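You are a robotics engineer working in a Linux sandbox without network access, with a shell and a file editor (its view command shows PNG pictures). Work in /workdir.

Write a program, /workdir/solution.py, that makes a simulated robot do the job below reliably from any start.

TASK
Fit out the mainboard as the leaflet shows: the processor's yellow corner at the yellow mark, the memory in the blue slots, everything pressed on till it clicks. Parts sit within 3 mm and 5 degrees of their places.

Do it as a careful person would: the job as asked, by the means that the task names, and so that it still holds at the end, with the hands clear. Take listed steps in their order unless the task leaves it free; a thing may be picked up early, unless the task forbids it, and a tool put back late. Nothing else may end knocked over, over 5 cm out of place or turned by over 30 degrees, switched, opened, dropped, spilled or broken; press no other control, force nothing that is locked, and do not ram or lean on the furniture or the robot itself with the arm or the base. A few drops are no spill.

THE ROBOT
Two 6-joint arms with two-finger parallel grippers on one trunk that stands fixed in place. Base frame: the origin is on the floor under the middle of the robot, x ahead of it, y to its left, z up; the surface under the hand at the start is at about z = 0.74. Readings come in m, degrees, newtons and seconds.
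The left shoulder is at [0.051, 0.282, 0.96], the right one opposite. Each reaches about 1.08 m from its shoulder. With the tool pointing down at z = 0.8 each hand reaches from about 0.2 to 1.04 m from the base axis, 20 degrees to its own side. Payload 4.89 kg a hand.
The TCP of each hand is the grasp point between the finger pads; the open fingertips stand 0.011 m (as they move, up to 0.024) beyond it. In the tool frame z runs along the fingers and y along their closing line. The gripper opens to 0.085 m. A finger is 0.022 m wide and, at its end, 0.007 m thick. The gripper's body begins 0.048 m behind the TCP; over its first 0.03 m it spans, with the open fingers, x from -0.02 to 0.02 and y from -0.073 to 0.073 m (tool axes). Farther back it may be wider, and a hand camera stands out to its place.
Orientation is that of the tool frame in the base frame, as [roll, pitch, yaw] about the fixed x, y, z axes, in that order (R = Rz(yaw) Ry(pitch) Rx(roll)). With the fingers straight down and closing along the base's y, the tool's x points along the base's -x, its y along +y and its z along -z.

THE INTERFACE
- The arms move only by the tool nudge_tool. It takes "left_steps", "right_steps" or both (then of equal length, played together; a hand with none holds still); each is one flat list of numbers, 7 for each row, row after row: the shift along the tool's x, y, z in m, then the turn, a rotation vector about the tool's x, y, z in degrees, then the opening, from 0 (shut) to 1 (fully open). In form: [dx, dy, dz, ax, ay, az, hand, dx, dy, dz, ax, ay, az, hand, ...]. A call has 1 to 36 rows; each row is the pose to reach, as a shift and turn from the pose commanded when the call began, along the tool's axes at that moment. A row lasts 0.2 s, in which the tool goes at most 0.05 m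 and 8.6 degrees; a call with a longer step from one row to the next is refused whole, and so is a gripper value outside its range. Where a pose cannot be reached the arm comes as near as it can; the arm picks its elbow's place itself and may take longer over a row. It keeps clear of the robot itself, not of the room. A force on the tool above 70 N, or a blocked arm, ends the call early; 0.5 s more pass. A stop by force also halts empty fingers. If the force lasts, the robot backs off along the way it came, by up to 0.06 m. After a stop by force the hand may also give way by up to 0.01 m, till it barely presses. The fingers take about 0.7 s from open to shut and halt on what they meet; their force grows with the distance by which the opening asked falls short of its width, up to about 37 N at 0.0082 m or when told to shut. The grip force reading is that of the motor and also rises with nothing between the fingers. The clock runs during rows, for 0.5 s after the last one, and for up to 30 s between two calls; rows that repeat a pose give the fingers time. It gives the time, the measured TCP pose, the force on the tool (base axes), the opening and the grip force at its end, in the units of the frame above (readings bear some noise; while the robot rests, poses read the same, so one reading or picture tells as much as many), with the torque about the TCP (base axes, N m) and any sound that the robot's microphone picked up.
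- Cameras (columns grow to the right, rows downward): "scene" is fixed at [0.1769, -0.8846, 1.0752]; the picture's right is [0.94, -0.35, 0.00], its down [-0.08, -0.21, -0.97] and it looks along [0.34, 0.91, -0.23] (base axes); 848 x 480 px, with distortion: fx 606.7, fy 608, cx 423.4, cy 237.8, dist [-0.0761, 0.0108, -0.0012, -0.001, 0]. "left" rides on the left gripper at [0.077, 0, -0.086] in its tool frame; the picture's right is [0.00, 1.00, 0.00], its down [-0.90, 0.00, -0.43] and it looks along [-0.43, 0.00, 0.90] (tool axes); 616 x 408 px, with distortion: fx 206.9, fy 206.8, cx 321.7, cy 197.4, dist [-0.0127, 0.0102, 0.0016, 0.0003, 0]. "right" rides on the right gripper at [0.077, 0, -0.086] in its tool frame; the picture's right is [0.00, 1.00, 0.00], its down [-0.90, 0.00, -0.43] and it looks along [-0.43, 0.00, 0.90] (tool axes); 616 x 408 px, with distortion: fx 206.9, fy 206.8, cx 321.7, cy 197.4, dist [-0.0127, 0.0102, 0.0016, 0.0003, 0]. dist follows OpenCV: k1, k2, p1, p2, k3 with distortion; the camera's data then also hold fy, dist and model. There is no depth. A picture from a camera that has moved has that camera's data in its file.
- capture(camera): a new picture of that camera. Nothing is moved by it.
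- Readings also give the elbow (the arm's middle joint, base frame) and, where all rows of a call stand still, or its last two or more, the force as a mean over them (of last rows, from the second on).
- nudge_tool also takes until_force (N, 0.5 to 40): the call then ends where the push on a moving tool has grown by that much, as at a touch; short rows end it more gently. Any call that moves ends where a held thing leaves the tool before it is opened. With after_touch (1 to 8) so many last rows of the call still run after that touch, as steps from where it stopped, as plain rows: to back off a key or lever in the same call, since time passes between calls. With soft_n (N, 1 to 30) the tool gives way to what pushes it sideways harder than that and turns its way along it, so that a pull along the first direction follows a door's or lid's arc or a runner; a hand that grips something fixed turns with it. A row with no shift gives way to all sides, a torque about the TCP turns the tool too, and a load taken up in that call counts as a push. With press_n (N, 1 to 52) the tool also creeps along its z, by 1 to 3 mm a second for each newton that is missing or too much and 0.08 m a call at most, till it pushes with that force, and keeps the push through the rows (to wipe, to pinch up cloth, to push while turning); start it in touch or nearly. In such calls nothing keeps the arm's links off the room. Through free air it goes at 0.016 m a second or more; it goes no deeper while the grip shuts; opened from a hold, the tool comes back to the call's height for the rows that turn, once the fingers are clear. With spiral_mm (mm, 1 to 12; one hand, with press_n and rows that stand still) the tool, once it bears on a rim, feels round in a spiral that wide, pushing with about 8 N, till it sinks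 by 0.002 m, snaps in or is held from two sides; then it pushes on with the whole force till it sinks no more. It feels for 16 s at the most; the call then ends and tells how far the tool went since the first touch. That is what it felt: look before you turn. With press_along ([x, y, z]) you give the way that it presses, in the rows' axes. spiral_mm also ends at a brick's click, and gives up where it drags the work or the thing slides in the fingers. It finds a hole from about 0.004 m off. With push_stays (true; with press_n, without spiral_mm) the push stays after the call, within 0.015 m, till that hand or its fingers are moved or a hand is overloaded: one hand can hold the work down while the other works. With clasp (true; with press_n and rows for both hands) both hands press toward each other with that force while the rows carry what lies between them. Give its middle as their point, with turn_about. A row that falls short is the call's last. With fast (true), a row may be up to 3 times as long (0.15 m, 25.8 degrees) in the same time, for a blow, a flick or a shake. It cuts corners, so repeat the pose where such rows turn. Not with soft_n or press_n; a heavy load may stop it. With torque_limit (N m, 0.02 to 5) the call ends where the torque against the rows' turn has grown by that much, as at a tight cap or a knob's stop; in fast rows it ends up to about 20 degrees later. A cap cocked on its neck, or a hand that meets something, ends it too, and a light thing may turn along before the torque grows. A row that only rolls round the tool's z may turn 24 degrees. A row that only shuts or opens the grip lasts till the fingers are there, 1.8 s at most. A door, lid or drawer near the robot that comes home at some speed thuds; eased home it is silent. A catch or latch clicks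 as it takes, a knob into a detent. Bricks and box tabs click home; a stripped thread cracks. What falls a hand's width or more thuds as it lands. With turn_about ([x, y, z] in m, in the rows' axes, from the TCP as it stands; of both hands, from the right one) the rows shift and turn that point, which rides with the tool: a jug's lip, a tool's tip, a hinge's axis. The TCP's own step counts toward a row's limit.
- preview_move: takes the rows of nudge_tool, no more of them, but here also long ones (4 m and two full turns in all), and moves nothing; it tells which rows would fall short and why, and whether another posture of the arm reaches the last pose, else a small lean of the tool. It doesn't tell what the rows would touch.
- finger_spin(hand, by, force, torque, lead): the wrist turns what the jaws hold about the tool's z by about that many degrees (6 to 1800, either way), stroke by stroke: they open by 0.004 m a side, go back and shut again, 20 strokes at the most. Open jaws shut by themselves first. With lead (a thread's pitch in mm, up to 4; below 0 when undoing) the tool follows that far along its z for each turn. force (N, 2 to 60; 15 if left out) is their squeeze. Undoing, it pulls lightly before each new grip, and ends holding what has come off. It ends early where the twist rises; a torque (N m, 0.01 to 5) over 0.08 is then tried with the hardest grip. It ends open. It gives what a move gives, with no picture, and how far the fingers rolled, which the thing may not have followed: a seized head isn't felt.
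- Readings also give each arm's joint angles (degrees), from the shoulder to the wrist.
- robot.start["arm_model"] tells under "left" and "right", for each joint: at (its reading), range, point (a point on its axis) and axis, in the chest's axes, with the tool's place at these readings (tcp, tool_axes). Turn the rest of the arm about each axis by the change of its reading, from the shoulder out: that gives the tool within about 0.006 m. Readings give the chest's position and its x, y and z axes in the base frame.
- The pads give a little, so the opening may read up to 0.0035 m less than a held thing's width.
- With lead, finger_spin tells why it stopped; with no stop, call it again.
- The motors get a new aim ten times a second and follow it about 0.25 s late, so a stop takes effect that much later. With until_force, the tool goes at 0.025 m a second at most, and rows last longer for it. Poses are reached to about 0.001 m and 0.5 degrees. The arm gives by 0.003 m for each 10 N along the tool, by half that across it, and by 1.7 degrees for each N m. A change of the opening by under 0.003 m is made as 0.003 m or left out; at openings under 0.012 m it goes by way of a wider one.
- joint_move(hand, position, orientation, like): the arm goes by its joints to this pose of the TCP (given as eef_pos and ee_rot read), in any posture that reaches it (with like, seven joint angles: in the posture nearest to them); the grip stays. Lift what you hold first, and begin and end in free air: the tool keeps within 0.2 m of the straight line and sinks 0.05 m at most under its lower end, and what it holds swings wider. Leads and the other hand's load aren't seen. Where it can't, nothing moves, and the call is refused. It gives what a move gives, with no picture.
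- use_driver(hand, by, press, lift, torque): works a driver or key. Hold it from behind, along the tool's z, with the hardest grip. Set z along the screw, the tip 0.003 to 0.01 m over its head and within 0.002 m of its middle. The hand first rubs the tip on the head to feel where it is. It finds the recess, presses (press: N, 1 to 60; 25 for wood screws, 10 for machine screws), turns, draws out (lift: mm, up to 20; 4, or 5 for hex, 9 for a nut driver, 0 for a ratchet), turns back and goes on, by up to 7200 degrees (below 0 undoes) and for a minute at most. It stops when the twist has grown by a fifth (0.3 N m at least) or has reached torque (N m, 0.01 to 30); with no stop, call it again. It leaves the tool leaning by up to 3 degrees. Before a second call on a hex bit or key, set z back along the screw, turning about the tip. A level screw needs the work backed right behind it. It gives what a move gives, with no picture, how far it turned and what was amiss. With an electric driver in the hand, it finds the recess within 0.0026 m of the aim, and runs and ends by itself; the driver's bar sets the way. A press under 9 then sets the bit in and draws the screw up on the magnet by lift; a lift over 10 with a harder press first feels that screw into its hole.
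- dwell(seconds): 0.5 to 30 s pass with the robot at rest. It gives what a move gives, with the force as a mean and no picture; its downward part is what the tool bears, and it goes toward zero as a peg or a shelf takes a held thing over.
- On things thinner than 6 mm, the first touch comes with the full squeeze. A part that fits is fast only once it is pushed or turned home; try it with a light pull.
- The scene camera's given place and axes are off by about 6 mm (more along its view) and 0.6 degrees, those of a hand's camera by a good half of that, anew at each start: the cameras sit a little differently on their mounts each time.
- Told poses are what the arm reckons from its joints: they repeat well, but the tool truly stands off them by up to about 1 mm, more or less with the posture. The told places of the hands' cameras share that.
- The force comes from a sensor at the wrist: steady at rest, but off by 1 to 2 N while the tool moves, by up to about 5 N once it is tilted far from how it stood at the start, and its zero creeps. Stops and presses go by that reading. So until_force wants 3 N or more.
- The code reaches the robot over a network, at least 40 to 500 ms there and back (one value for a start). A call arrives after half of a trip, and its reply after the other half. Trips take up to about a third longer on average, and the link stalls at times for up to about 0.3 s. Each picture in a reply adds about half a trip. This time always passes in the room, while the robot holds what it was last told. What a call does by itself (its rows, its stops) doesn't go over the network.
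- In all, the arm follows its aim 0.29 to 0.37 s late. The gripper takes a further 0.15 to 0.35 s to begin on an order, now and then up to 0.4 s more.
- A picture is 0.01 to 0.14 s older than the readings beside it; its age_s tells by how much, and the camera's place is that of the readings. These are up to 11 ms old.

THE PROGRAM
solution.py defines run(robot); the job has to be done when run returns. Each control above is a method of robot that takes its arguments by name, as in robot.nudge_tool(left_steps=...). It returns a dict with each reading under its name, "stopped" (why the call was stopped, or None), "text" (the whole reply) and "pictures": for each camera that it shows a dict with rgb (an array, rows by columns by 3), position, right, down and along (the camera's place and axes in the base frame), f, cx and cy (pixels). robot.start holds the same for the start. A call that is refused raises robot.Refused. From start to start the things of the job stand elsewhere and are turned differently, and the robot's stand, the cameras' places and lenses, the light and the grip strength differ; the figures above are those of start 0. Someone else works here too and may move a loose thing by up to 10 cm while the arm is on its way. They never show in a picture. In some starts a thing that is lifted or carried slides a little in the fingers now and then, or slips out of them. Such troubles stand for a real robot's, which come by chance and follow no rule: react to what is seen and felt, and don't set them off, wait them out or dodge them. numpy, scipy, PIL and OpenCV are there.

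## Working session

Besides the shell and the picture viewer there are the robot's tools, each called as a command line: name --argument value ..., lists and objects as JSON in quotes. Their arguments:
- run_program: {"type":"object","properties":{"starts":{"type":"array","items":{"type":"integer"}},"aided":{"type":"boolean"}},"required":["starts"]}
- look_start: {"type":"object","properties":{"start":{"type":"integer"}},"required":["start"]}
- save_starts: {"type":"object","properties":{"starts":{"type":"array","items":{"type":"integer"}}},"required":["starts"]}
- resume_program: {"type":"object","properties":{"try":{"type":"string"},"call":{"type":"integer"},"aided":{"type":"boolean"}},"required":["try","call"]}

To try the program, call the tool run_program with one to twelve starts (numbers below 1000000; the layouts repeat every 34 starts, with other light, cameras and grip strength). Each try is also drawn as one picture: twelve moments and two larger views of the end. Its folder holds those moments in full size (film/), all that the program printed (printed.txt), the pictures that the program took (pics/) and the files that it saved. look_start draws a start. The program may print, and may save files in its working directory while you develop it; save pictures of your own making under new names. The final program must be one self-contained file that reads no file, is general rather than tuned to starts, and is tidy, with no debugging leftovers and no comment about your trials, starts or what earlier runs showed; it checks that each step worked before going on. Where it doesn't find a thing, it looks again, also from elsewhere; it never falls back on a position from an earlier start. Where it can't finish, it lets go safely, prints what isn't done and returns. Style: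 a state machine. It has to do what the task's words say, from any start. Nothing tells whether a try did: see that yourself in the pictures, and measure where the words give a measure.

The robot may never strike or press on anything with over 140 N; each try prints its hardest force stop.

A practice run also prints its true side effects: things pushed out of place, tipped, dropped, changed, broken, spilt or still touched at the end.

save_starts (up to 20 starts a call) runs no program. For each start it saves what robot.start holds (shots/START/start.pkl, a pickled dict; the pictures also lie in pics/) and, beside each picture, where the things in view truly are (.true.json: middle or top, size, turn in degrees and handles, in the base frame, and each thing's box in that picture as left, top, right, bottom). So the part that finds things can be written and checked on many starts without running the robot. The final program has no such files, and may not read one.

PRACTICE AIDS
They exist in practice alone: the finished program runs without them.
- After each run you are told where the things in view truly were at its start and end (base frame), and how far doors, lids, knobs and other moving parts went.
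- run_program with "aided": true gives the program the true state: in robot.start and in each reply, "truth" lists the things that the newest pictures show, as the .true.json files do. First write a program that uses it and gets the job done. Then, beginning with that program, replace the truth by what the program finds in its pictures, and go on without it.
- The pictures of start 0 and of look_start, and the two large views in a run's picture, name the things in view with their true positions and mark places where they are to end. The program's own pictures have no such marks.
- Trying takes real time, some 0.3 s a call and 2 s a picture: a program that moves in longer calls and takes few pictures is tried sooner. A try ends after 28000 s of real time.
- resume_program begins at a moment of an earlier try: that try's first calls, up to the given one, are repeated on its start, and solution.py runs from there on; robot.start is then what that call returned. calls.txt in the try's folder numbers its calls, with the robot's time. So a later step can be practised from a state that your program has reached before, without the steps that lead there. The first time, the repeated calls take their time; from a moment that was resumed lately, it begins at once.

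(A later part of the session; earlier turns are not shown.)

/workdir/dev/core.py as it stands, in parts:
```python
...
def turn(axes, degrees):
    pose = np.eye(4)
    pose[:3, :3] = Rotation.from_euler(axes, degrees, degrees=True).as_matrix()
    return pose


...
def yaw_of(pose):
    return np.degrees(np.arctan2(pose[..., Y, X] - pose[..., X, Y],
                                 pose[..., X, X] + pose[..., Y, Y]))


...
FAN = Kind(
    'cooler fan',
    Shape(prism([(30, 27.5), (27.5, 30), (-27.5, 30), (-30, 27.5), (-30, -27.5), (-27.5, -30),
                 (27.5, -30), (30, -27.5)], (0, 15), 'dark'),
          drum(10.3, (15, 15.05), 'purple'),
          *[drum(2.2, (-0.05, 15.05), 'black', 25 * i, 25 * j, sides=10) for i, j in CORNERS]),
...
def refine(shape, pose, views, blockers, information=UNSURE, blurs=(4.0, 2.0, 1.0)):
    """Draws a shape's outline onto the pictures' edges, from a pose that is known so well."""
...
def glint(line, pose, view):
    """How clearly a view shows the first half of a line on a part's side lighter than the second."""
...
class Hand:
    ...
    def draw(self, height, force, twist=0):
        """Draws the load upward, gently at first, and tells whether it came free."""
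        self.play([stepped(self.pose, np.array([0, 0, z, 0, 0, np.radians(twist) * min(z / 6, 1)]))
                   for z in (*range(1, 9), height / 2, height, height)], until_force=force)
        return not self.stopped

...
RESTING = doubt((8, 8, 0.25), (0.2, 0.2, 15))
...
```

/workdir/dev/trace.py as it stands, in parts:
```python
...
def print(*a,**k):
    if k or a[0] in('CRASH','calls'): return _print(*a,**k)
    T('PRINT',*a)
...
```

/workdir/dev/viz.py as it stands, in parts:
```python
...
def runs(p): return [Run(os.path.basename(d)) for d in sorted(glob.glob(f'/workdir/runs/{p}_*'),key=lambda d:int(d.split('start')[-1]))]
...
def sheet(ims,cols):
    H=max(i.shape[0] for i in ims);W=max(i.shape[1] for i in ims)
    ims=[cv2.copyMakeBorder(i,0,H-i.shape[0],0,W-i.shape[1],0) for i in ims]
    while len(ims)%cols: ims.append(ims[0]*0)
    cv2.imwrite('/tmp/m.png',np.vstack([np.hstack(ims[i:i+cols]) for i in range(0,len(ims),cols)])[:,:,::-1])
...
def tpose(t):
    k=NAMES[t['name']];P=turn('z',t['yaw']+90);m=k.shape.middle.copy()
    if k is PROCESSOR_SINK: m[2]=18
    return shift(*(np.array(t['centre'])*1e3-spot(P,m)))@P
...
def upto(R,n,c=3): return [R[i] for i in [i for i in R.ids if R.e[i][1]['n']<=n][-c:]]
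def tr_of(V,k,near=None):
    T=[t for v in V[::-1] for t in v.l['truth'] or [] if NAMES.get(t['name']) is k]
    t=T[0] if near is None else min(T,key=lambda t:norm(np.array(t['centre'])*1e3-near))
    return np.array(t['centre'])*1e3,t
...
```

run_program --starts '[196,192,140,141,142,143,144,145,146,147,148,149]' --aided true

```text
start 196: the program ran to its end; ended at 1057 s after 559 calls; force stops 0; side effects: none; picture: runs/022_start196/film.png
truly, at the start (base frame, m): processor middle [0.412, -0.098, 0.756], turned -96.0 degrees; processor heat sink middle [0.585, -0.11, 0.758], turned 82.0 degrees; coin cell middle [0.413, -0.159, 0.756], turned -90.0 degrees; push pin middle [0.523, -0.225, 0.762], turned -90.0 degrees; push pin middle [0.563, -0.225, 0.762], turned -90.0 degrees; push pin middle [0.603, -0.225, 0.762], turned -90.0 degrees; push pin middle [0.643, -0.225, 0.762], turned -90.0 degrees; cooler fan middle [0.714, -0.1, 0.747], turned -150.0 degrees; memory stick middle [0.623, 0.419, 0.76], turned -90.0 degrees; memory stick middle [0.623, 0.383, 0.76], turned -90.0 degrees; memory stick middle [0.623, 0.347, 0.76], turned -90.0 degrees; memory stick middle [0.623, 0.311, 0.76], turned -90.0 degrees; red video card middle [0.474, 0.373, 0.784], turned -90.0 degrees; blue network card middle [0.416, 0.385, 0.784], turned -90.0 degrees; security module middle [0.418, 0.297, 0.757], turned -90.0 degrees; narrow heat sink middle [0.395, 0.065, 0.752], turned -174.0 degrees
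truly, at the end (base frame, m): processor heat sink middle [0.598, 0.11, 0.786], turned 90.0 degrees; coin cell middle [0.463, 0.088, 0.765], turned -92.0 degrees; push pin middle [0.561, 0.073, 0.778], turned -57.0 degrees; push pin middle [0.561, 0.148, 0.778], turned -113.0 degrees; push pin middle [0.636, 0.072, 0.778], turned -114.0 degrees; push pin middle [0.635, 0.147, 0.778], turned -58.0 degrees; cooler fan middle [0.598, 0.11, 0.806], turned -90.0 degrees; memory stick middle [0.605, 0.201, 0.778], turned -90.0 degrees; memory stick middle [0.605, 0.18, 0.778], turned -90.0 degrees; memory stick middle [0.605, 0.019, 0.778], turned -90.0 degrees; memory stick middle [0.605, 0.039, 0.778], turned -90.0 degrees; red video card middle [0.507, 0.158, 0.803], turned -90.0 degrees; blue network card middle [0.465, 0.192, 0.803], turned -90.0 degrees; security module middle [0.459, 0.128, 0.776], turned -90.0 degrees; narrow heat sink middle [0.667, 0.137, 0.774], turned -90.0 degrees; narrow heat sink middle [0.667, 0.083, 0.774], turned 89.0 degrees
calls 559 time 1056.7

start 192: the program ran to its end; ended at 1130 s after 580 calls; force stops 0; side effects: none; picture: runs/022_start192/film.png
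truly, at the start (base frame, m): processor middle [0.358, -0.314, 0.755], turned -94.0 degrees; processor heat sink middle [0.458, -0.333, 0.758], turned -171.0 degrees; coin cell middle [0.36, -0.36, 0.756], turned -92.0 degrees; push pin middle [0.473, -0.425, 0.762], turned -90.0 degrees; push pin middle [0.513, -0.425, 0.762], turned -90.0 degrees; push pin middle [0.553, -0.425, 0.762], turned -90.0 degrees; push pin middle [0.593, -0.425, 0.762], turned -90.0 degrees; cooler fan middle [0.559, -0.287, 0.747], turned -170.0 degrees; memory stick middle [0.573, 0.219, 0.76], turned -90.0 degrees; memory stick middle [0.573, 0.183, 0.76], turned -90.0 degrees; memory stick middle [0.573, 0.147, 0.76], turned -90.0 degrees; memory stick middle [0.573, 0.111, 0.76], turned -90.0 degrees; red video card middle [0.424, 0.173, 0.784], turned -90.0 degrees; blue network card middle [0.366, 0.185, 0.784], turned -90.0 degrees; security module middle [0.368, 0.097, 0.757], turned -90.0 degrees; narrow heat sink middle [0.352, -0.131, 0.752], turned 23.0 degrees
truly, at the end (base frame, m): processor heat sink middle [0.548, -0.09, 0.786], turned -90.0 degrees; coin cell middle [0.413, -0.112, 0.765], turned -112.0 degrees; push pin middle [0.511, -0.127, 0.779], turned -43.0 degrees; push pin middle [0.511, -0.052, 0.778], turned -119.0 degrees; push pin middle [0.586, -0.127, 0.778], turned -135.0 degrees; push pin middle [0.585, -0.052, 0.778], turned -60.0 degrees; cooler fan middle [0.548, -0.09, 0.806], turned -90.0 degrees; memory stick middle [0.555, 0.001, 0.778], turned -90.0 degrees; memory stick middle [0.555, -0.019, 0.778], turned -90.0 degrees; memory stick middle [0.555, -0.181, 0.778], turned -90.0 degrees; memory stick middle [0.555, -0.161, 0.778],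 turned -90.0 degrees; red video card middle [0.457, -0.042, 0.803], turned -90.0 degrees; blue network card middle [0.415, -0.008, 0.803], turned -90.0 degrees; security module middle [0.409, -0.072, 0.776], turned -90.0 degrees; narrow heat sink middle [0.617, -0.117, 0.774], turned -90.0 degrees; narrow heat sink middle [0.617, -0.063, 0.774], turned -90.0 degrees
calls 580 time 1130.2

start 140: the program ran to its end; ended at 1193 s after 604 calls; force stops 0; side effects: none; picture: runs/022_start140/film.png
truly, at the start (base frame, m): processor middle [0.412, -0.149, 0.756], turned -84.0 degrees; processor heat sink middle [0.572, -0.141, 0.758], turned 101.0 degrees; coin cell middle [0.413, -0.209, 0.756], turned -90.0 degrees; push pin middle [0.523, -0.275, 0.762], turned -90.0 degrees; push pin middle [0.563, -0.275, 0.762], turned -90.0 degrees; push pin middle [0.603, -0.275, 0.762], turned -90.0 degrees; push pin middle [0.643, -0.275, 0.762], turned -90.0 degrees; cooler fan middle [0.735, -0.249, 0.747], turned 143.0 degrees; memory stick middle [0.623, 0.369, 0.76], turned -90.0 degrees; memory stick middle [0.623, 0.333, 0.76], turned -90.0 degrees; memory stick middle [0.623, 0.297, 0.76], turned -90.0 degrees; memory stick middle [0.623, 0.261, 0.76], turned -90.0 degrees; red video card middle [0.474, 0.323, 0.784], turned -90.0 degrees; blue network card middle [0.416, 0.335, 0.784], turned -90.0 degrees; security module middle [0.418, 0.247, 0.757], turned -90.0 degrees; narrow heat sink middle [0.364, 0.217, 0.752], turned 117.0 degrees
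truly, at the end (base frame, m): processor heat sink middle [0.598, 0.06, 0.786], turned 90.0 degrees; coin cell middle [0.463, 0.038, 0.765], turned -90.0 degrees; push pin middle [0.561, 0.023, 0.779], turned -65.0 degrees; push pin middle [0.561, 0.098, 0.778], turned -125.0 degrees; push pin middle [0.636, 0.023, 0.778], turned -141.0 degrees; push pin middle [0.636, 0.098, 0.779], turned -60.0 degrees; cooler fan middle [0.598, 0.06, 0.806], turned -90.0 degrees; memory stick middle [0.605, 0.15, 0.778], turned -90.0 degrees; memory stick middle [0.605, 0.13, 0.778], turned -90.0 degrees; memory stick middle [0.605, -0.031, 0.778], turned -90.0 degrees; memory stick middle [0.605, -0.011, 0.778], turned -90.0 degrees; red video card middle [0.507, 0.108, 0.803], turned -90.0 degrees; blue network card middle [0.465, 0.142, 0.803], turned -90.0 degrees; security module middle [0.459, 0.078, 0.776], turned -90.0 degrees; narrow heat sink middle [0.667, 0.087, 0.774], turned -90.0 degrees; narrow heat sink middle [0.667, 0.033, 0.774], turned 90.0 degrees
calls 604 time 1192.5

start 141: the program ran to its end; ended at 986 s after 524 calls; force stops 0; side effects: none; picture: runs/022_start141/film.png
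truly, at the start (base frame, m): processor middle [0.516, -0.306, 0.756], turned -92.0 degrees; processor heat sink middle [0.787, -0.285, 0.758], turned 108.0 degrees; coin cell middle [0.509, -0.359, 0.756], turned -96.0 degrees; push pin middle [0.623, -0.425, 0.762], turned -90.0 degrees; push pin middle [0.663, -0.425, 0.762], turned -90.0 degrees; push pin middle [0.703, -0.425, 0.762], turned -90.0 degrees; push pin middle [0.743, -0.425, 0.762], turned -90.0 degrees; cooler fan middle [0.902, -0.356, 0.747], turned -53.0 degrees; memory stick middle [0.723, 0.219, 0.76], turned -90.0 degrees; memory stick middle [0.723, 0.183, 0.76], turned -90.0 degrees; memory stick middle [0.723, 0.147, 0.76], turned -90.0 degrees; memory stick middle [0.723, 0.111, 0.76], turned -90.0 degrees; red video card middle [0.574, 0.173, 0.784], turned -90.0 degrees; blue network card middle [0.516, 0.185, 0.784], turned -90.0 degrees; security module middle [0.518, 0.097, 0.757], turned -90.0 degrees; narrow heat sink middle [0.835, 0.009, 0.752], turned -61.0 degrees
truly, at the end (base frame, m): processor heat sink middle [0.698, -0.089, 0.786], turned 90.0 degrees; coin cell middle [0.563, -0.112, 0.765], turned -104.0 degrees; push pin middle [0.661, -0.127, 0.778], turned -40.0 degrees; push pin middle [0.661, -0.052, 0.778], turned -123.0 degrees; push pin middle [0.736, -0.127, 0.778], turned -134.0 degrees; push pin middle [0.736, -0.052, 0.778], turned -60.0 degrees; cooler fan middle [0.698, -0.089, 0.806], turned -90.0 degrees; memory stick middle [0.705, 0.001, 0.778], turned -90.0 degrees; memory stick middle [0.705, -0.019, 0.778], turned -90.0 degrees; memory stick middle [0.705, -0.181, 0.778], turned -90.0 degrees; memory stick middle [0.705, -0.16, 0.778],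 turned -90.0 degrees; red video card middle [0.607, -0.042, 0.803], turned -90.0 degrees; blue network card middle [0.565, -0.008, 0.803], turned -90.0 degrees; security module middle [0.559, -0.072, 0.776], turned -91.0 degrees; narrow heat sink middle [0.767, -0.117, 0.774], turned -90.0 degrees; narrow heat sink middle [0.767, -0.063, 0.774], turned 90.0 degrees
calls 524 time 985.6

start 142: the program ran to its end; ended at 1131 s after 541 calls; force stops 0; side effects: none; picture: runs/022_start142/film.png
truly, at the start (base frame, m): processor middle [0.509, -0.295, 0.756], turned -81.0 degrees; processor heat sink middle [0.656, -0.287, 0.758], turned -97.0 degrees; coin cell middle [0.513, -0.359, 0.756], turned -90.0 degrees; push pin middle [0.623, -0.425, 0.762], turned -90.0 degrees; push pin middle [0.663, -0.425, 0.762], turned -90.0 degrees; push pin middle [0.703, -0.425, 0.762], turned -90.0 degrees; push pin middle [0.743, -0.425, 0.762], turned -90.0 degrees; cooler fan middle [0.784, -0.305, 0.747], turned 163.0 degrees; memory stick middle [0.723, 0.219, 0.76], turned -90.0 degrees; memory stick middle [0.723, 0.183, 0.76], turned -90.0 degrees; memory stick middle [0.723, 0.147, 0.76], turned -90.0 degrees; memory stick middle [0.723, 0.111, 0.76], turned -90.0 degrees; red video card middle [0.574, 0.173, 0.784], turned -90.0 degrees; blue network card middle [0.516, 0.185, 0.784], turned -90.0 degrees; security module middle [0.518, 0.097, 0.757], turned -90.0 degrees; narrow heat sink middle [0.496, -0.026, 0.752], turned 26.0 degrees
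truly, at the end (base frame, m): processor heat sink middle [0.698, -0.09, 0.786], turned -90.0 degrees; coin cell middle [0.563, -0.112, 0.765], turned -91.0 degrees; push pin middle [0.661, -0.127, 0.778], turned -58.0 degrees; push pin middle [0.661, -0.053, 0.778], turned -119.0 degrees; push pin middle [0.736, -0.127, 0.778], turned -131.0 degrees; push pin middle [0.736, -0.052, 0.778], turned -62.0 degrees; cooler fan middle [0.698, -0.09, 0.806], turned -90.0 degrees; memory stick middle [0.705, 0.001, 0.778], turned -90.0 degrees; memory stick middle [0.705, -0.02, 0.778], turned -90.0 degrees; memory stick middle [0.705, -0.183, 0.778], turned -90.0 degrees; memory stick middle [0.705, -0.163, 0.778], turned -90.0 degrees; red video card middle [0.607, -0.042, 0.803], turned -90.0 degrees; blue network card middle [0.565, -0.008, 0.803], turned -90.0 degrees; security module middle [0.559, -0.072, 0.776], turned -90.0 degrees; narrow heat sink middle [0.767, -0.117, 0.774], turned 90.0 degrees; narrow heat sink middle [0.767, -0.063, 0.774], turned 90.0 degrees
calls 541 time 1130.6

start 143: the program ran to its end; ended at 1331 s after 569 calls; force stops 0; side effects: none; picture: runs/022_start143/film.png
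truly, at the start (base frame, m): processor middle [0.412, -0.149, 0.756], turned -88.0 degrees; processor heat sink middle [0.564, -0.155, 0.758], turned 4.0 degrees; coin cell middle [0.413, -0.209, 0.756], turned -90.0 degrees; push pin middle [0.523, -0.275, 0.762], turned -90.0 degrees; push pin middle [0.563, -0.275, 0.762], turned -90.0 degrees; push pin middle [0.603, -0.275, 0.762], turned -90.0 degrees; push pin middle [0.643, -0.275, 0.762], turned -90.0 degrees; cooler fan middle [0.418, -0.303, 0.747], turned 133.0 degrees; memory stick middle [0.623, 0.369, 0.76], turned -90.0 degrees; memory stick middle [0.623, 0.333, 0.76], turned -90.0 degrees; memory stick middle [0.623, 0.297, 0.76], turned -90.0 degrees; memory stick middle [0.623, 0.261, 0.76], turned -90.0 degrees; red video card middle [0.474, 0.323, 0.784], turned -90.0 degrees; blue network card middle [0.416, 0.335, 0.784], turned -90.0 degrees; security module middle [0.418, 0.247, 0.757], turned -90.0 degrees; narrow heat sink middle [0.363, 0.255, 0.752], turned 62.0 degrees
truly, at the end (base frame, m): processor heat sink middle [0.598, 0.06, 0.786], turned 90.0 degrees; coin cell middle [0.463, 0.038, 0.765], turned -75.0 degrees; push pin middle [0.561, 0.023, 0.779], turned -43.0 degrees; push pin middle [0.561, 0.098, 0.778], turned -134.0 degrees; push pin middle [0.636, 0.022, 0.779], turned -128.0 degrees; push pin middle [0.636, 0.098, 0.778], turned -61.0 degrees; cooler fan middle [0.598, 0.06, 0.806], turned -90.0 degrees; memory stick middle [0.605, 0.15, 0.778], turned -90.0 degrees; memory stick middle [0.605, 0.13, 0.778], turned -90.0 degrees; memory stick middle [0.605, -0.032, 0.778], turned -90.0 degrees; memory stick middle [0.605, -0.011, 0.778], turned -90.0 degrees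; red video card middle [0.507, 0.108, 0.803], turned -90.0 degrees; blue network card middle [0.465, 0.142, 0.803], turned -90.0 degrees; security module middle [0.459, 0.078, 0.776], turned -89.0 degrees; narrow heat sink middle [0.667, 0.087, 0.774], turned 90.0 degrees; narrow heat sink middle [0.667, 0.033, 0.774], turned -90.0 degrees
calls 569 time 1330.8

start 144: the program ran to its end; ended at 1058 s after 565 calls; force stops 0; side effects: none; picture: runs/022_start144/film.png
truly, at the start (base frame, m): processor middle [0.408, -0.204, 0.756], turned -79.0 degrees; processor heat sink middle [0.52, -0.197, 0.758], turned -91.0 degrees; coin cell middle [0.412, -0.256, 0.756], turned -86.0 degrees; push pin middle [0.523, -0.325, 0.762], turned -90.0 degrees; push pin middle [0.563, -0.325, 0.762], turned -90.0 degrees; push pin middle [0.603, -0.325, 0.762], turned -90.0 degrees; push pin middle [0.643, -0.325, 0.762], turned -90.0 degrees; cooler fan middle [0.632, -0.186, 0.747], turned 163.0 degrees; memory stick middle [0.623, 0.319, 0.76], turned -90.0 degrees; memory stick middle [0.623, 0.283, 0.76], turned -90.0 degrees; memory stick middle [0.623, 0.247, 0.76], turned -90.0 degrees; memory stick middle [0.623, 0.211, 0.76], turned -90.0 degrees; red video card middle [0.474, 0.273, 0.784], turned -90.0 degrees; blue network card middle [0.416, 0.285, 0.784], turned -90.0 degrees; security module middle [0.418, 0.197, 0.757], turned -90.0 degrees; narrow heat sink middle [0.386, -0.015, 0.752], turned 40.0 degrees
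truly, at the end (base frame, m): processor heat sink middle [0.598, 0.011, 0.786], turned -90.0 degrees; coin cell middle [0.463, -0.012, 0.765], turned -44.0 degrees; push pin middle [0.561, -0.027, 0.779], turned -52.0 degrees; push pin middle [0.561, 0.048, 0.778], turned -128.0 degrees; push pin middle [0.636, -0.027, 0.778], turned -127.0 degrees; push pin middle [0.636, 0.048, 0.779], turned -67.0 degrees; cooler fan middle [0.598, 0.011, 0.806], turned -90.0 degrees; memory stick middle [0.605, 0.101, 0.778], turned -90.0 degrees; memory stick middle [0.605, 0.081, 0.778], turned -90.0 degrees; memory stick middle [0.605, -0.081, 0.778], turned -90.0 degrees; memory stick middle [0.605, -0.06, 0.778], turned -90.0 degrees; red video card middle [0.507, 0.058, 0.803], turned -90.0 degrees; blue network card middle [0.465, 0.092, 0.803], turned -90.0 degrees; security module middle [0.459, 0.028, 0.776], turned -90.0 degrees; narrow heat sink middle [0.667, -0.017, 0.774], turned -90.0 degrees; narrow heat sink middle [0.667, 0.037, 0.774], turned -90.0 degrees
calls 565 time 1057.9

start 145: the program ran to its end; ended at 1194 s after 619 calls; force stops 0; side effects: none; picture: runs/022_start145/film.png
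truly, at the start (base frame, m): processor middle [0.508, -0.154, 0.756], turned -86.0 degrees; processor heat sink middle [0.683, -0.182, 0.758], turned -101.0 degrees; coin cell middle [0.513, -0.209, 0.756], turned -90.0 degrees; push pin middle [0.623, -0.275, 0.762], turned -90.0 degrees; push pin middle [0.663, -0.275, 0.762], turned -90.0 degrees; push pin middle [0.703, -0.275, 0.762], turned -90.0 degrees; push pin middle [0.743, -0.275, 0.762], turned -90.0 degrees; cooler fan middle [0.794, -0.154, 0.747], turned 94.0 degrees; memory stick middle [0.723, 0.369, 0.76], turned -90.0 degrees; memory stick middle [0.723, 0.333, 0.76], turned -90.0 degrees; memory stick middle [0.723, 0.297, 0.76], turned -90.0 degrees; memory stick middle [0.723, 0.261, 0.76], turned -90.0 degrees; red video card middle [0.574, 0.323, 0.784], turned -90.0 degrees; blue network card middle [0.516, 0.335, 0.784], turned -90.0 degrees; security module middle [0.518, 0.247, 0.757], turned -90.0 degrees; narrow heat sink middle [0.466, 0.327, 0.752], turned -21.0 degrees
truly, at the end (base frame, m): processor heat sink middle [0.698, 0.06, 0.786], turned -90.0 degrees; coin cell middle [0.563, 0.038, 0.765], turned -108.0 degrees; push pin middle [0.661, 0.023, 0.779], turned -49.0 degrees; push pin middle [0.66, 0.097, 0.778], turned -126.0 degrees; push pin middle [0.736, 0.022, 0.778], turned -115.0 degrees; push pin middle [0.736, 0.098, 0.778], turned -36.0 degrees; cooler fan middle [0.698, 0.06, 0.806], turned -90.0 degrees; memory stick middle [0.705, 0.15, 0.778], turned -90.0 degrees; memory stick middle [0.705, 0.13, 0.778], turned -90.0 degrees; memory stick middle [0.705, -0.032, 0.778], turned -90.0 degrees; memory stick middle [0.705, -0.012, 0.778], turned -90.0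 degrees; red video card middle [0.607, 0.108, 0.803], turned -90.0 degrees; blue network card middle [0.565, 0.142, 0.803], turned -90.0 degrees; security module middle [0.559, 0.078, 0.776], turned -90.0 degrees; narrow heat sink middle [0.767, 0.087, 0.774], turned 90.0 degrees; narrow heat sink middle [0.767, 0.033, 0.774], turned 90.0 degrees
calls 619 time 1194.1

start 146: the program ran to its end; ended at 1191 s after 613 calls; force stops 0; side effects: none; picture: runs/022_start146/film.png
truly, at the start (base frame, m): processor middle [0.413, -0.199, 0.756], turned -90.0 degrees; processor heat sink middle [0.518, -0.184, 0.758], turned -103.0 degrees; coin cell middle [0.413, -0.259, 0.756], turned -90.0 degrees; push pin middle [0.523, -0.325, 0.762], turned -90.0 degrees; push pin middle [0.563, -0.325, 0.762], turned -90.0 degrees; push pin middle [0.603, -0.325, 0.762], turned -90.0 degrees; push pin middle [0.643, -0.325, 0.762], turned -90.0 degrees; cooler fan middle [0.721, -0.195, 0.747], turned 80.0 degrees; memory stick middle [0.623, 0.319, 0.76], turned -90.0 degrees; memory stick middle [0.623, 0.283, 0.76], turned -90.0 degrees; memory stick middle [0.623, 0.247, 0.76], turned -90.0 degrees; memory stick middle [0.623, 0.211, 0.76], turned -90.0 degrees; red video card middle [0.474, 0.273, 0.784], turned -90.0 degrees; blue network card middle [0.416, 0.285, 0.784], turned -90.0 degrees; security module middle [0.418, 0.197, 0.757], turned -90.0 degrees; narrow heat sink middle [0.4, 0.112, 0.752], turned -137.0 degrees
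truly, at the end (base frame, m): processor heat sink middle [0.598, 0.01, 0.786], turned -90.0 degrees; coin cell middle [0.463, -0.012, 0.765], turned -85.0 degrees; push pin middle [0.561, -0.027, 0.779], turned -56.0 degrees; push pin middle [0.561, 0.048, 0.778], turned -133.0 degrees; push pin middle [0.636, -0.027, 0.778], turned -133.0 degrees; push pin middle [0.636, 0.048, 0.779], turned -58.0 degrees; cooler fan middle [0.598, 0.01, 0.806], turned -90.0 degrees; memory stick middle [0.605, 0.1, 0.778], turned -90.0 degrees; memory stick middle [0.605, 0.08, 0.778], turned -90.0 degrees; memory stick middle [0.605, -0.082, 0.778], turned -90.0 degrees; memory stick middle [0.605, -0.061, 0.778], turned -90.0 degrees; red video card middle [0.507, 0.058, 0.803], turned -90.0 degrees; blue network card middle [0.465, 0.092, 0.803], turned -90.0 degrees; security module middle [0.459, 0.028, 0.776], turned -90.0 degrees; narrow heat sink middle [0.667, -0.017, 0.774], turned 90.0 degrees; narrow heat sink middle [0.667, 0.037, 0.774], turned 90.0 degrees
calls 613 time 1191.1

start 147: the program ran to its end; ended at 2778 s after 1589 calls; force stops 0; side effects: mb sink1 on the floor; picture: runs/022_start147/film.png
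truly, at the start (base frame, m): processor middle [0.513, -0.249, 0.756], turned -90.0 degrees; processor heat sink middle [0.726, -0.271, 0.758], turned -88.0 degrees; coin cell middle [0.511, -0.297, 0.751], turned -97.0 degrees; push pin middle [0.623, -0.375, 0.762], turned -90.0 degrees; push pin middle [0.663, -0.375, 0.762], turned -90.0 degrees; push pin middle [0.703, -0.375, 0.762], turned -90.0 degrees; push pin middle [0.743, -0.375, 0.762], turned -90.0 degrees; cooler fan middle [0.615, -0.277, 0.747], turned -105.0 degrees; memory stick middle [0.723, 0.269, 0.76], turned -90.0 degrees; memory stick middle [0.723, 0.233, 0.76], turned -90.0 degrees; memory stick middle [0.723, 0.197, 0.76], turned -90.0 degrees; memory stick middle [0.723, 0.161, 0.76], turned -90.0 degrees; red video card middle [0.574, 0.223, 0.784], turned -90.0 degrees; blue network card middle [0.516, 0.235, 0.784], turned -90.0 degrees; security module middle [0.518, 0.147, 0.757], turned -90.0 degrees; narrow heat sink middle [0.498, -0.103, 0.752], turned 132.0 degrees
truly, at the end (base frame, m): processor heat sink middle [0.698, -0.039, 0.786], turned -90.0 degrees; coin cell middle [0.563, -0.062, 0.765], turned -55.0 degrees; push pin middle [0.661, -0.077, 0.778], turned -46.0 degrees; push pin middle [0.661, -0.002, 0.778], turned -137.0 degrees; push pin middle [0.736, -0.077, 0.778], turned -121.0 degrees; push pin middle [0.736, -0.002, 0.779], turned -60.0 degrees; cooler fan middle [0.698, -0.039, 0.806], turned -90.0 degrees; memory stick middle [0.705, 0.051, 0.778], turned -90.0 degrees; memory stick middle [0.705, 0.031, 0.778], turned -90.0 degrees; memory stick middle [0.588, -0.249, 0.742], turned 5.0 degrees; memory stick middle [0.556, -0.247, 0.742],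 turned 77.0 degrees; red video card middle [0.607, 0.008, 0.803], turned -90.0 degrees; blue network card middle [0.565, 0.042, 0.803], turned -90.0 degrees; security module middle [0.559, -0.022, 0.776], turned -90.0 degrees; narrow heat sink middle [0.767, -0.013, 0.774], turned -90.0 degrees; square heat sink middle [0.585, -0.124, 0.771], turned 90.0 degrees
calls 1589 time 2777.8

start 148: the program ran to its end; ended at 1077 s after 536 calls; force stops 0; side effects: none; picture: runs/022_start148/film.png
truly, at the start (base frame, m): processor middle [0.511, -0.26, 0.756], turned -84.0 degrees; processor heat sink middle [0.687, -0.25, 0.758], turned 54.0 degrees; coin cell middle [0.513, -0.309, 0.756], turned -90.0 degrees; push pin middle [0.623, -0.375, 0.762], turned -90.0 degrees; push pin middle [0.663, -0.375, 0.762], turned -90.0 degrees; push pin middle [0.703, -0.375, 0.762], turned -90.0 degrees; push pin middle [0.743, -0.375, 0.762], turned -90.0 degrees; cooler fan middle [0.813, -0.252, 0.747], turned -136.0 degrees; memory stick middle [0.723, 0.269, 0.76], turned -90.0 degrees; memory stick middle [0.723, 0.233, 0.76], turned -90.0 degrees; memory stick middle [0.723, 0.197, 0.76], turned -90.0 degrees; memory stick middle [0.723, 0.161, 0.76], turned -90.0 degrees; red video card middle [0.574, 0.223, 0.784], turned -90.0 degrees; blue network card middle [0.516, 0.235, 0.784], turned -90.0 degrees; security module middle [0.518, 0.147, 0.757], turned -90.0 degrees; narrow heat sink middle [0.561, -0.264, 0.752], turned -93.0 degrees
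truly, at the end (base frame, m): processor heat sink middle [0.698, -0.039, 0.786], turned 90.0 degrees; coin cell middle [0.563, -0.062, 0.765], turned -90.0 degrees; push pin middle [0.661, -0.077, 0.779], turned -53.0 degrees; push pin middle [0.661, -0.002, 0.778], turned -138.0 degrees; push pin middle [0.736, -0.077, 0.778], turned -137.0 degrees; push pin middle [0.736, -0.002, 0.779], turned -61.0 degrees; cooler fan middle [0.698, -0.039, 0.806], turned -90.0 degrees; memory stick middle [0.705, 0.051, 0.778], turned -90.0 degrees; memory stick middle [0.705, 0.03, 0.778], turned -90.0 degrees; memory stick middle [0.705, -0.131, 0.778], turned -90.0 degrees; memory stick middle [0.705, -0.11, 0.778], turned -90.0 degrees; red video card middle [0.607, 0.008, 0.803], turned -90.0 degrees; blue network card middle [0.565, 0.042, 0.803], turned -90.0 degrees; security module middle [0.559, -0.022, 0.776], turned -90.0 degrees; narrow heat sink middle [0.767, -0.013, 0.774], turned 90.0 degrees; narrow heat sink middle [0.767, -0.067, 0.774], turned 90.0 degrees
calls 536 time 1077.1

start 149: the program ran to its end; ended at 1323 s after 595 calls; force stops 0; side effects: none; picture: runs/022_start149/film.png
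truly, at the start (base frame, m): processor middle [0.519, -0.25, 0.756], turned -97.0 degrees; processor heat sink middle [0.689, -0.264, 0.758], turned -166.0 degrees; coin cell middle [0.513, -0.309, 0.756], turned -90.0 degrees; push pin middle [0.623, -0.375, 0.762], turned -90.0 degrees; push pin middle [0.663, -0.375, 0.762], turned -90.0 degrees; push pin middle [0.703, -0.375, 0.762], turned -90.0 degrees; push pin middle [0.743, -0.375, 0.762], turned -90.0 degrees; cooler fan middle [0.811, -0.292, 0.747], turned 112.0 degrees; memory stick middle [0.723, 0.269, 0.76], turned -90.0 degrees; memory stick middle [0.723, 0.233, 0.76], turned -90.0 degrees; memory stick middle [0.723, 0.197, 0.76], turned -90.0 degrees; memory stick middle [0.723, 0.161, 0.76], turned -90.0 degrees; red video card middle [0.574, 0.223, 0.784], turned -90.0 degrees; blue network card middle [0.516, 0.235, 0.784], turned -90.0 degrees; security module middle [0.518, 0.147, 0.757], turned -90.0 degrees; narrow heat sink middle [0.519, 0.03, 0.752], turned -89.0 degrees
truly, at the end (base frame, m): processor heat sink middle [0.698, -0.04, 0.786], turned -90.0 degrees; coin cell middle [0.563, -0.062, 0.765], turned -98.0 degrees; push pin middle [0.661, -0.077, 0.778], turned -53.0 degrees; push pin middle [0.661, -0.003, 0.778], turned -114.0 degrees; push pin middle [0.736, -0.077, 0.778], turned -113.0 degrees; push pin middle [0.736, -0.002, 0.779], turned -52.0 degrees; cooler fan middle [0.698, -0.04, 0.806], turned 0.0 degrees; memory stick middle [0.705, 0.051, 0.778], turned -90.0 degrees; memory stick middle [0.705, 0.031, 0.778], turned -90.0 degrees; memory stick middle [0.705, -0.131, 0.778], turned -90.0 degrees; memory stick middle [0.705, -0.111, 0.778], turned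 -90.0 degrees; red video card middle [0.607, 0.008, 0.803], turned -90.0 degrees; blue network card middle [0.565, 0.042, 0.803], turned -90.0 degrees; security module middle [0.559, -0.022, 0.776], turned -90.0 degrees; narrow heat sink middle [0.767, -0.067, 0.774], turned -90.0 degrees; narrow heat sink middle [0.767, -0.013, 0.774], turned 90.0 degrees
truly, parts that move: small cooler rotor turns from 0 (shut) to 360 (open) degrees: 0 at the start, 0 to 20.5 on the way, 20.5 at the end
calls 595 time 1322.9
```

```bash
cd /workdir/dev; python3 st.py 022; grep -n "cooler fan" ../runs/022_start149/trace.txt | head -20
```

```text
022_start140 604 squ249:lp(closed)lFpi21 mem450:lpi(stands)Mi28
022_start141 524 
022_start142 541 
022_start143 569 cpu61:lpiu(beside)lu vid524:lpi(stands)Mi14
022_start144 565 nar285:lp(gone)lFpi21
022_start145 619 fan218:lpi(stands)MSlpi21 nar326:lpi(stands)Mi21 mem368:lp(slip)lpMi21 mem411:lpi(stands)Mi21 vid573:lpi(stands)Mi14
022_start146 613 fan222:lpi(stands)MSlpi21 squ278:lp(gone)lFpi21
022_start147 1589 nar286:lpi(slip)lF(sight)lF(sight)lF(sight)lF(sight)lF(sight)lF(sight)lFpR(slid)lpLlpi21 mem1151:lpi(stands)(slip)lFpLlFp(closed)lp(closed)lp(closed)lp(closed)lp(closed)lpR(slid)lp(closed)SKIP! mem1380:l(slip)lpi28 coi1461:lFpMiu22
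022_start148 536 
022_start149 595 sink95:lp(gone)lFpiu nar340:lpSlpi21
022_start192 580 cpu61:lFpMiu
022_start196 559 nar261:lp(stuck)lpi21 net493:lp(slip)lpi9
171: 268    587 == locate cooler fan
174: 274    596 == pick cooler fan
182: 280    613 == insert cooler fan
190: 291    639 == choose cooler fan
```

```bash
cd /workdir/dev; ./rg 022_start149 268 291 "grip" | cut -c1-170; grep -n "^def right_way_round" -B32 -A32 src/c2_search.py src/c1_vision.py src/e_board.py | cut -d- -f3- | cut -c1-130
```

```text
268 end [-2.5 -37.5 0.9 y-150.0 t0.0] T [ 0.3 0.2 -2.4] yaw 37.0 tilt 1.0
268 == choose push pin
268 == locate cooler fan
274 fit_at [148.9 -251.4 -20.3 y111.7 t0.1] q0.56 moved 1.6 0.2
274 end [148.9 -251.4 -20.3 y111.7 t0.1] T [-1. -0.8 -1.4] yaw 202.0 tilt 0.0
274 == pick cooler fan
274 plan_route r(w60.0 o82 y22 t0 c0.0+0.0)=>r(w60.0 o74 y-90 t0 c0.7+0.0)
276 refine [149.0 -251.5 -20.3 y111.7 t0.1] q0.61 moved 0.1 0.0
278 feel r 45 5N -> False [149.0 -251.6 0.1 y21.7 t0.3] w81.9 c 4
280 draw True [148.7 -252.1 29.6 y21.7 t0.2] w59.8
280 plan_route r(w59.8 o74 y-90 t0 c0.7+0.0)=>r(w59.8 o74 y-90 t0 c0.7+0.0)
280 end [148.9 -252.1 9.0 y111.7 t0.1] T [-1.9 -1.1 -0.7] yaw 201.0 tilt 0.0
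280 == insert cooler fan
287 feel r 22 9N -> True [35.2 -0.1 59.8 y-90.0 t0.4] w59.8 c 4
288 feel r 10 14N -> True [35.2 -0.1 59.8 y-90.0 t0.4] w59.8 c 4
289 feel r 15 21N -> True [35.2 0.1 58.9 y-90.0 t0.4] w59.8 c 5
291 end [35.0 0.0 39.4 y-0.0 t0.0] T [-0.3 -0.3 -2.1] yaw 90.0 tilt 0.0
291 == choose cooler fan
291 == locate square heat sink
    return max((refine(*kind.guise(start), views, [], play) for start in starts), key=merit)


def ripple(kind, pose, view, blockers):
    """How well a view shows stripes where a part has fins, and none where it has its sole."""
    block = max((part.corners for part in kind.shape.prisms), key=lambda corners: np.ptp(corners[:, Z]))
    (side, end, top), foot = block.max(0), block[:, Z].min()
    lines = [(0, top, (0, 0, 1), 2), (0, foot, (0, 0, -1), -2)]
    lines += [(way * side, z, (way, 0, 0), weight) for way in (1, -1)
              for z, weight in ((foot + 2, -1), ((foot + top) / 2, 1), (top - 2, 1))]
    along, total = np.arange(-0.7 * end, 0.7 * end, 0.5), 0
    wave = np.hanning(len(along)) * np.exp(2j * np.pi * along / kind.fins)
    for x, z, normal, weight in lines:
        points = carry(pose @ shift(x, 0, z), np.outer(along, (0, 1, 0)))
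        pixels = view.project(points)
        shown = view.framed(pixels) & ~hidden(view.eye, points, [*blockers, *view.hands])
        light = view.colours(pixels).max(-1) + 1
        stripes = 4 * abs(np.mean(wave * (light / light.mean() - 1)))
        facing = pose[:3, :3] @ normal @ unit(view.eye - points.mean(0))
        total += weight * (stripes - 0.12) * max(facing - 0.2, 0) * (shown.mean() > 0.8)
    return total


def glint(line, pose, view):
    """How clearly a view shows the first half of a line on a part's side lighter than the second."""
    points = carry(pose, np.linspace(*line, 40))
    pixels, normal = view.project(points), pose[:3, :2] @ unit(np.add(*line)[:2])
    first, second = view.colours(pixels)[:, 0].reshape(2, -1).mean(1)
    facing = max(normal @ unit(view.eye - points.mean(0)) - 0.2, 0)
    return facing * (first - 1.3 * second) * (view.shows(pixels).mean() > 0.7)


src/c2_search.py:166:def right_way_round(kind, pose, views, blockers):
    """Of the turns that give a part the same outline, the one that its marks and fins show."""
    shape = kind.shape
    flips = [shift(), shift(z=2 * shape.middle[Z]) @ turn('x', 180)][:1 + kind.reversible]
    poses = np.array([pose @ flip @ turn('z', 360 * k / kind.lookalikes) for flip in flips
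                      for k in range(max(kind.lookalikes // kind.symmetry, 1))])
    evidence = 4 * poses[:, Z, Z] + 2 * (np.arange(len(poses)) == 0)
    for view in views:
        points = carry(pose, shape.surface(spot(inv(pose), view.eye), 70)[0])
        pixels = view.project(points)
        area = cv2.contourArea(cv2.convexHull(pixels.astype(np.float32))) / len(points)
        shown = view.framed(pixels) & ~hidden(view.eye, points, [*blockers, *view.hands])
        for index, back in enumerate(inv(poses)):
            tones = shape.cast(spot(back, view.eye), carry(back, points))[1]
            coloured = shown & (tones < TONE['black'])
            evidence[index] += area * (likeness(view.colours(pixels), tones) - 0.5)[coloured].sum()
            if kind.fins:
                evidence[index] += 40 * ripple(kind, poses[index], view, blockers)
            if kind.badge:
                evidence[index] += glint(kind.badge, poses[index], view)
    return poses[evidence.argmax()]


class Changes:
    """What differs between earlier views and new ones from the same places."""

    SAME, EXPLAINED, NEW = range(3)

    def __init__(self, before, after, level, things, gone, come, origin):
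        self.views, self.things, self.origin, self.masks = after, things, origin, []
        for old, new in zip(before, after):
            bare = likeness(new.rgb, TONE['light']) > 0.5
            explained = self.cover(new, come, 5) | self.cover(new, gone, 31) & bare
```

```bash
cd /workdir/dev; ./py <<'EOF'
R=Run('022_start149');V=upto(R,274);l=V[-1].l;c,t=tr_of(V,FAN);print(t,[v.i for v in V])
S=sorted(R.tag('survey'),key=lambda v:norm(v.eye-c))[:3]
sheet([draw(v,[],c,60,400) for v in V+S],3)
EOF
```

```text
{'name': 'cooler fan', 'centre': [0.811, -0.292, 0.747], 'size': [0.06, 0.06, 0.015], 'yaw': 112.0, 'tilt': 0, 'foot_top_z': [0.74, 0.755]} [311, 313, 315]
```

View /tmp/m.png

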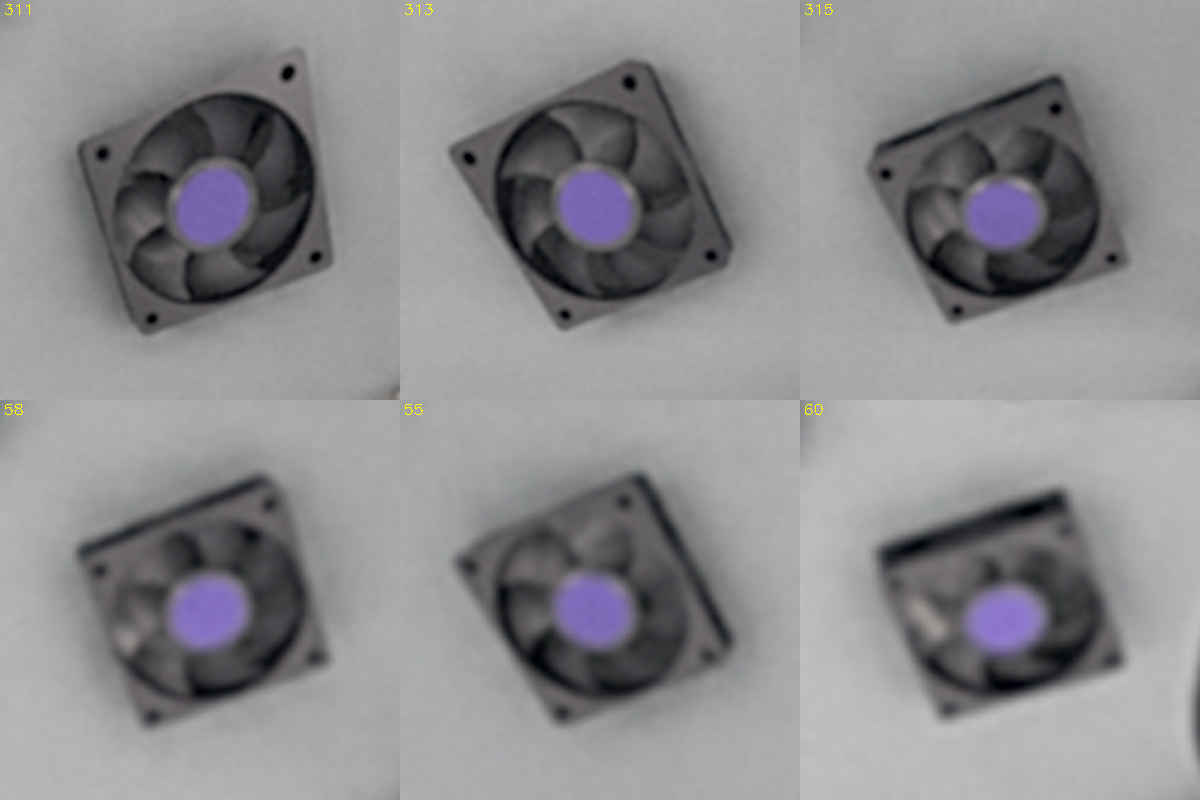

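```bash
cd /workdir/dev; ./py <<'EOF'
for p in ('019','020','021','022'):
  for R in runs(p):
    n=[int(l.split()[0]) for l in open(R.d+'/trace.txt') if '== pick cooler fan' in l]
    if not n or not R.tag('survey'): continue
    V=upto(R,n[0]);S=R.tag('survey')[:12];A=[v for v in upto(R,n[0]+5,2) if v.l['tag']=='pick']
    try: c,t=tr_of(V,FAN)
    except IndexError: continue
    P=refine(FAN.shape,tpose(t),V,[],RESTING).pose
    c,t=tr_of(S,FAN);P0=refine(FAN.shape,tpose(t),S,[],RESTING).pose
    g=lambda P,W:np.array([sum(glint(FAN.badge,P@turn('z',90*k),v) for v in W) for k in range(4)]).round(1)
    tot=g(P0,S)+g(P,V)
    if tot[0]-tot[1:].max()<8: print(R.name,'%4.0f'%yaw_of(P),g(P0,S),g(P,V),g(P,A))
EOF
```

```text
85   -3 [ 61.8  -1.    0.  205.7] [1.9 0.  0.  0. ] [ 0.  -0.4  0.   0. ]
111 -176 [  0.  -17.1  -4.3  -0.1] [ 0.  0. -1.  0.] [ 0.  -1.6  0.   0. ]
127 -137 [  8.6 -24.3   1.5   0. ] [0. 0. 0. 0.] [ 0.  -0.7  0.   0. ]
105  167 [  0.  -11.3 -17.5  -0.1] [ 0.   0.  -0.9  0. ] [ 0.   0.   0.  -0.4]
130  109 [ 0.   0.  -7.6 -5. ] [ 0.   0.  -0.3 -1.1] [4.1 0.  0.  0. ]
133  -15 [ 1.9  0.   0.  -3.4] [2. 0. 0. 0.] [3.2 0.  0.  0. ]
145 -176 [ 0.  -9.3 -7.  -0.1] [ 0.   0.  -0.8  0. ] [ 0.   0.  -1.4  0. ]
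146  170 [  0.  -27.5  12.5   0.4] [ 0.   0.  -0.7  0. ] [ 0.   0.  -0.9  0. ]
149 -158 [  0.  -19.   -2.9   0. ] [ 0.   0.  -0.5  0. ] [ 0.   0.  -0.8  0. ]
```

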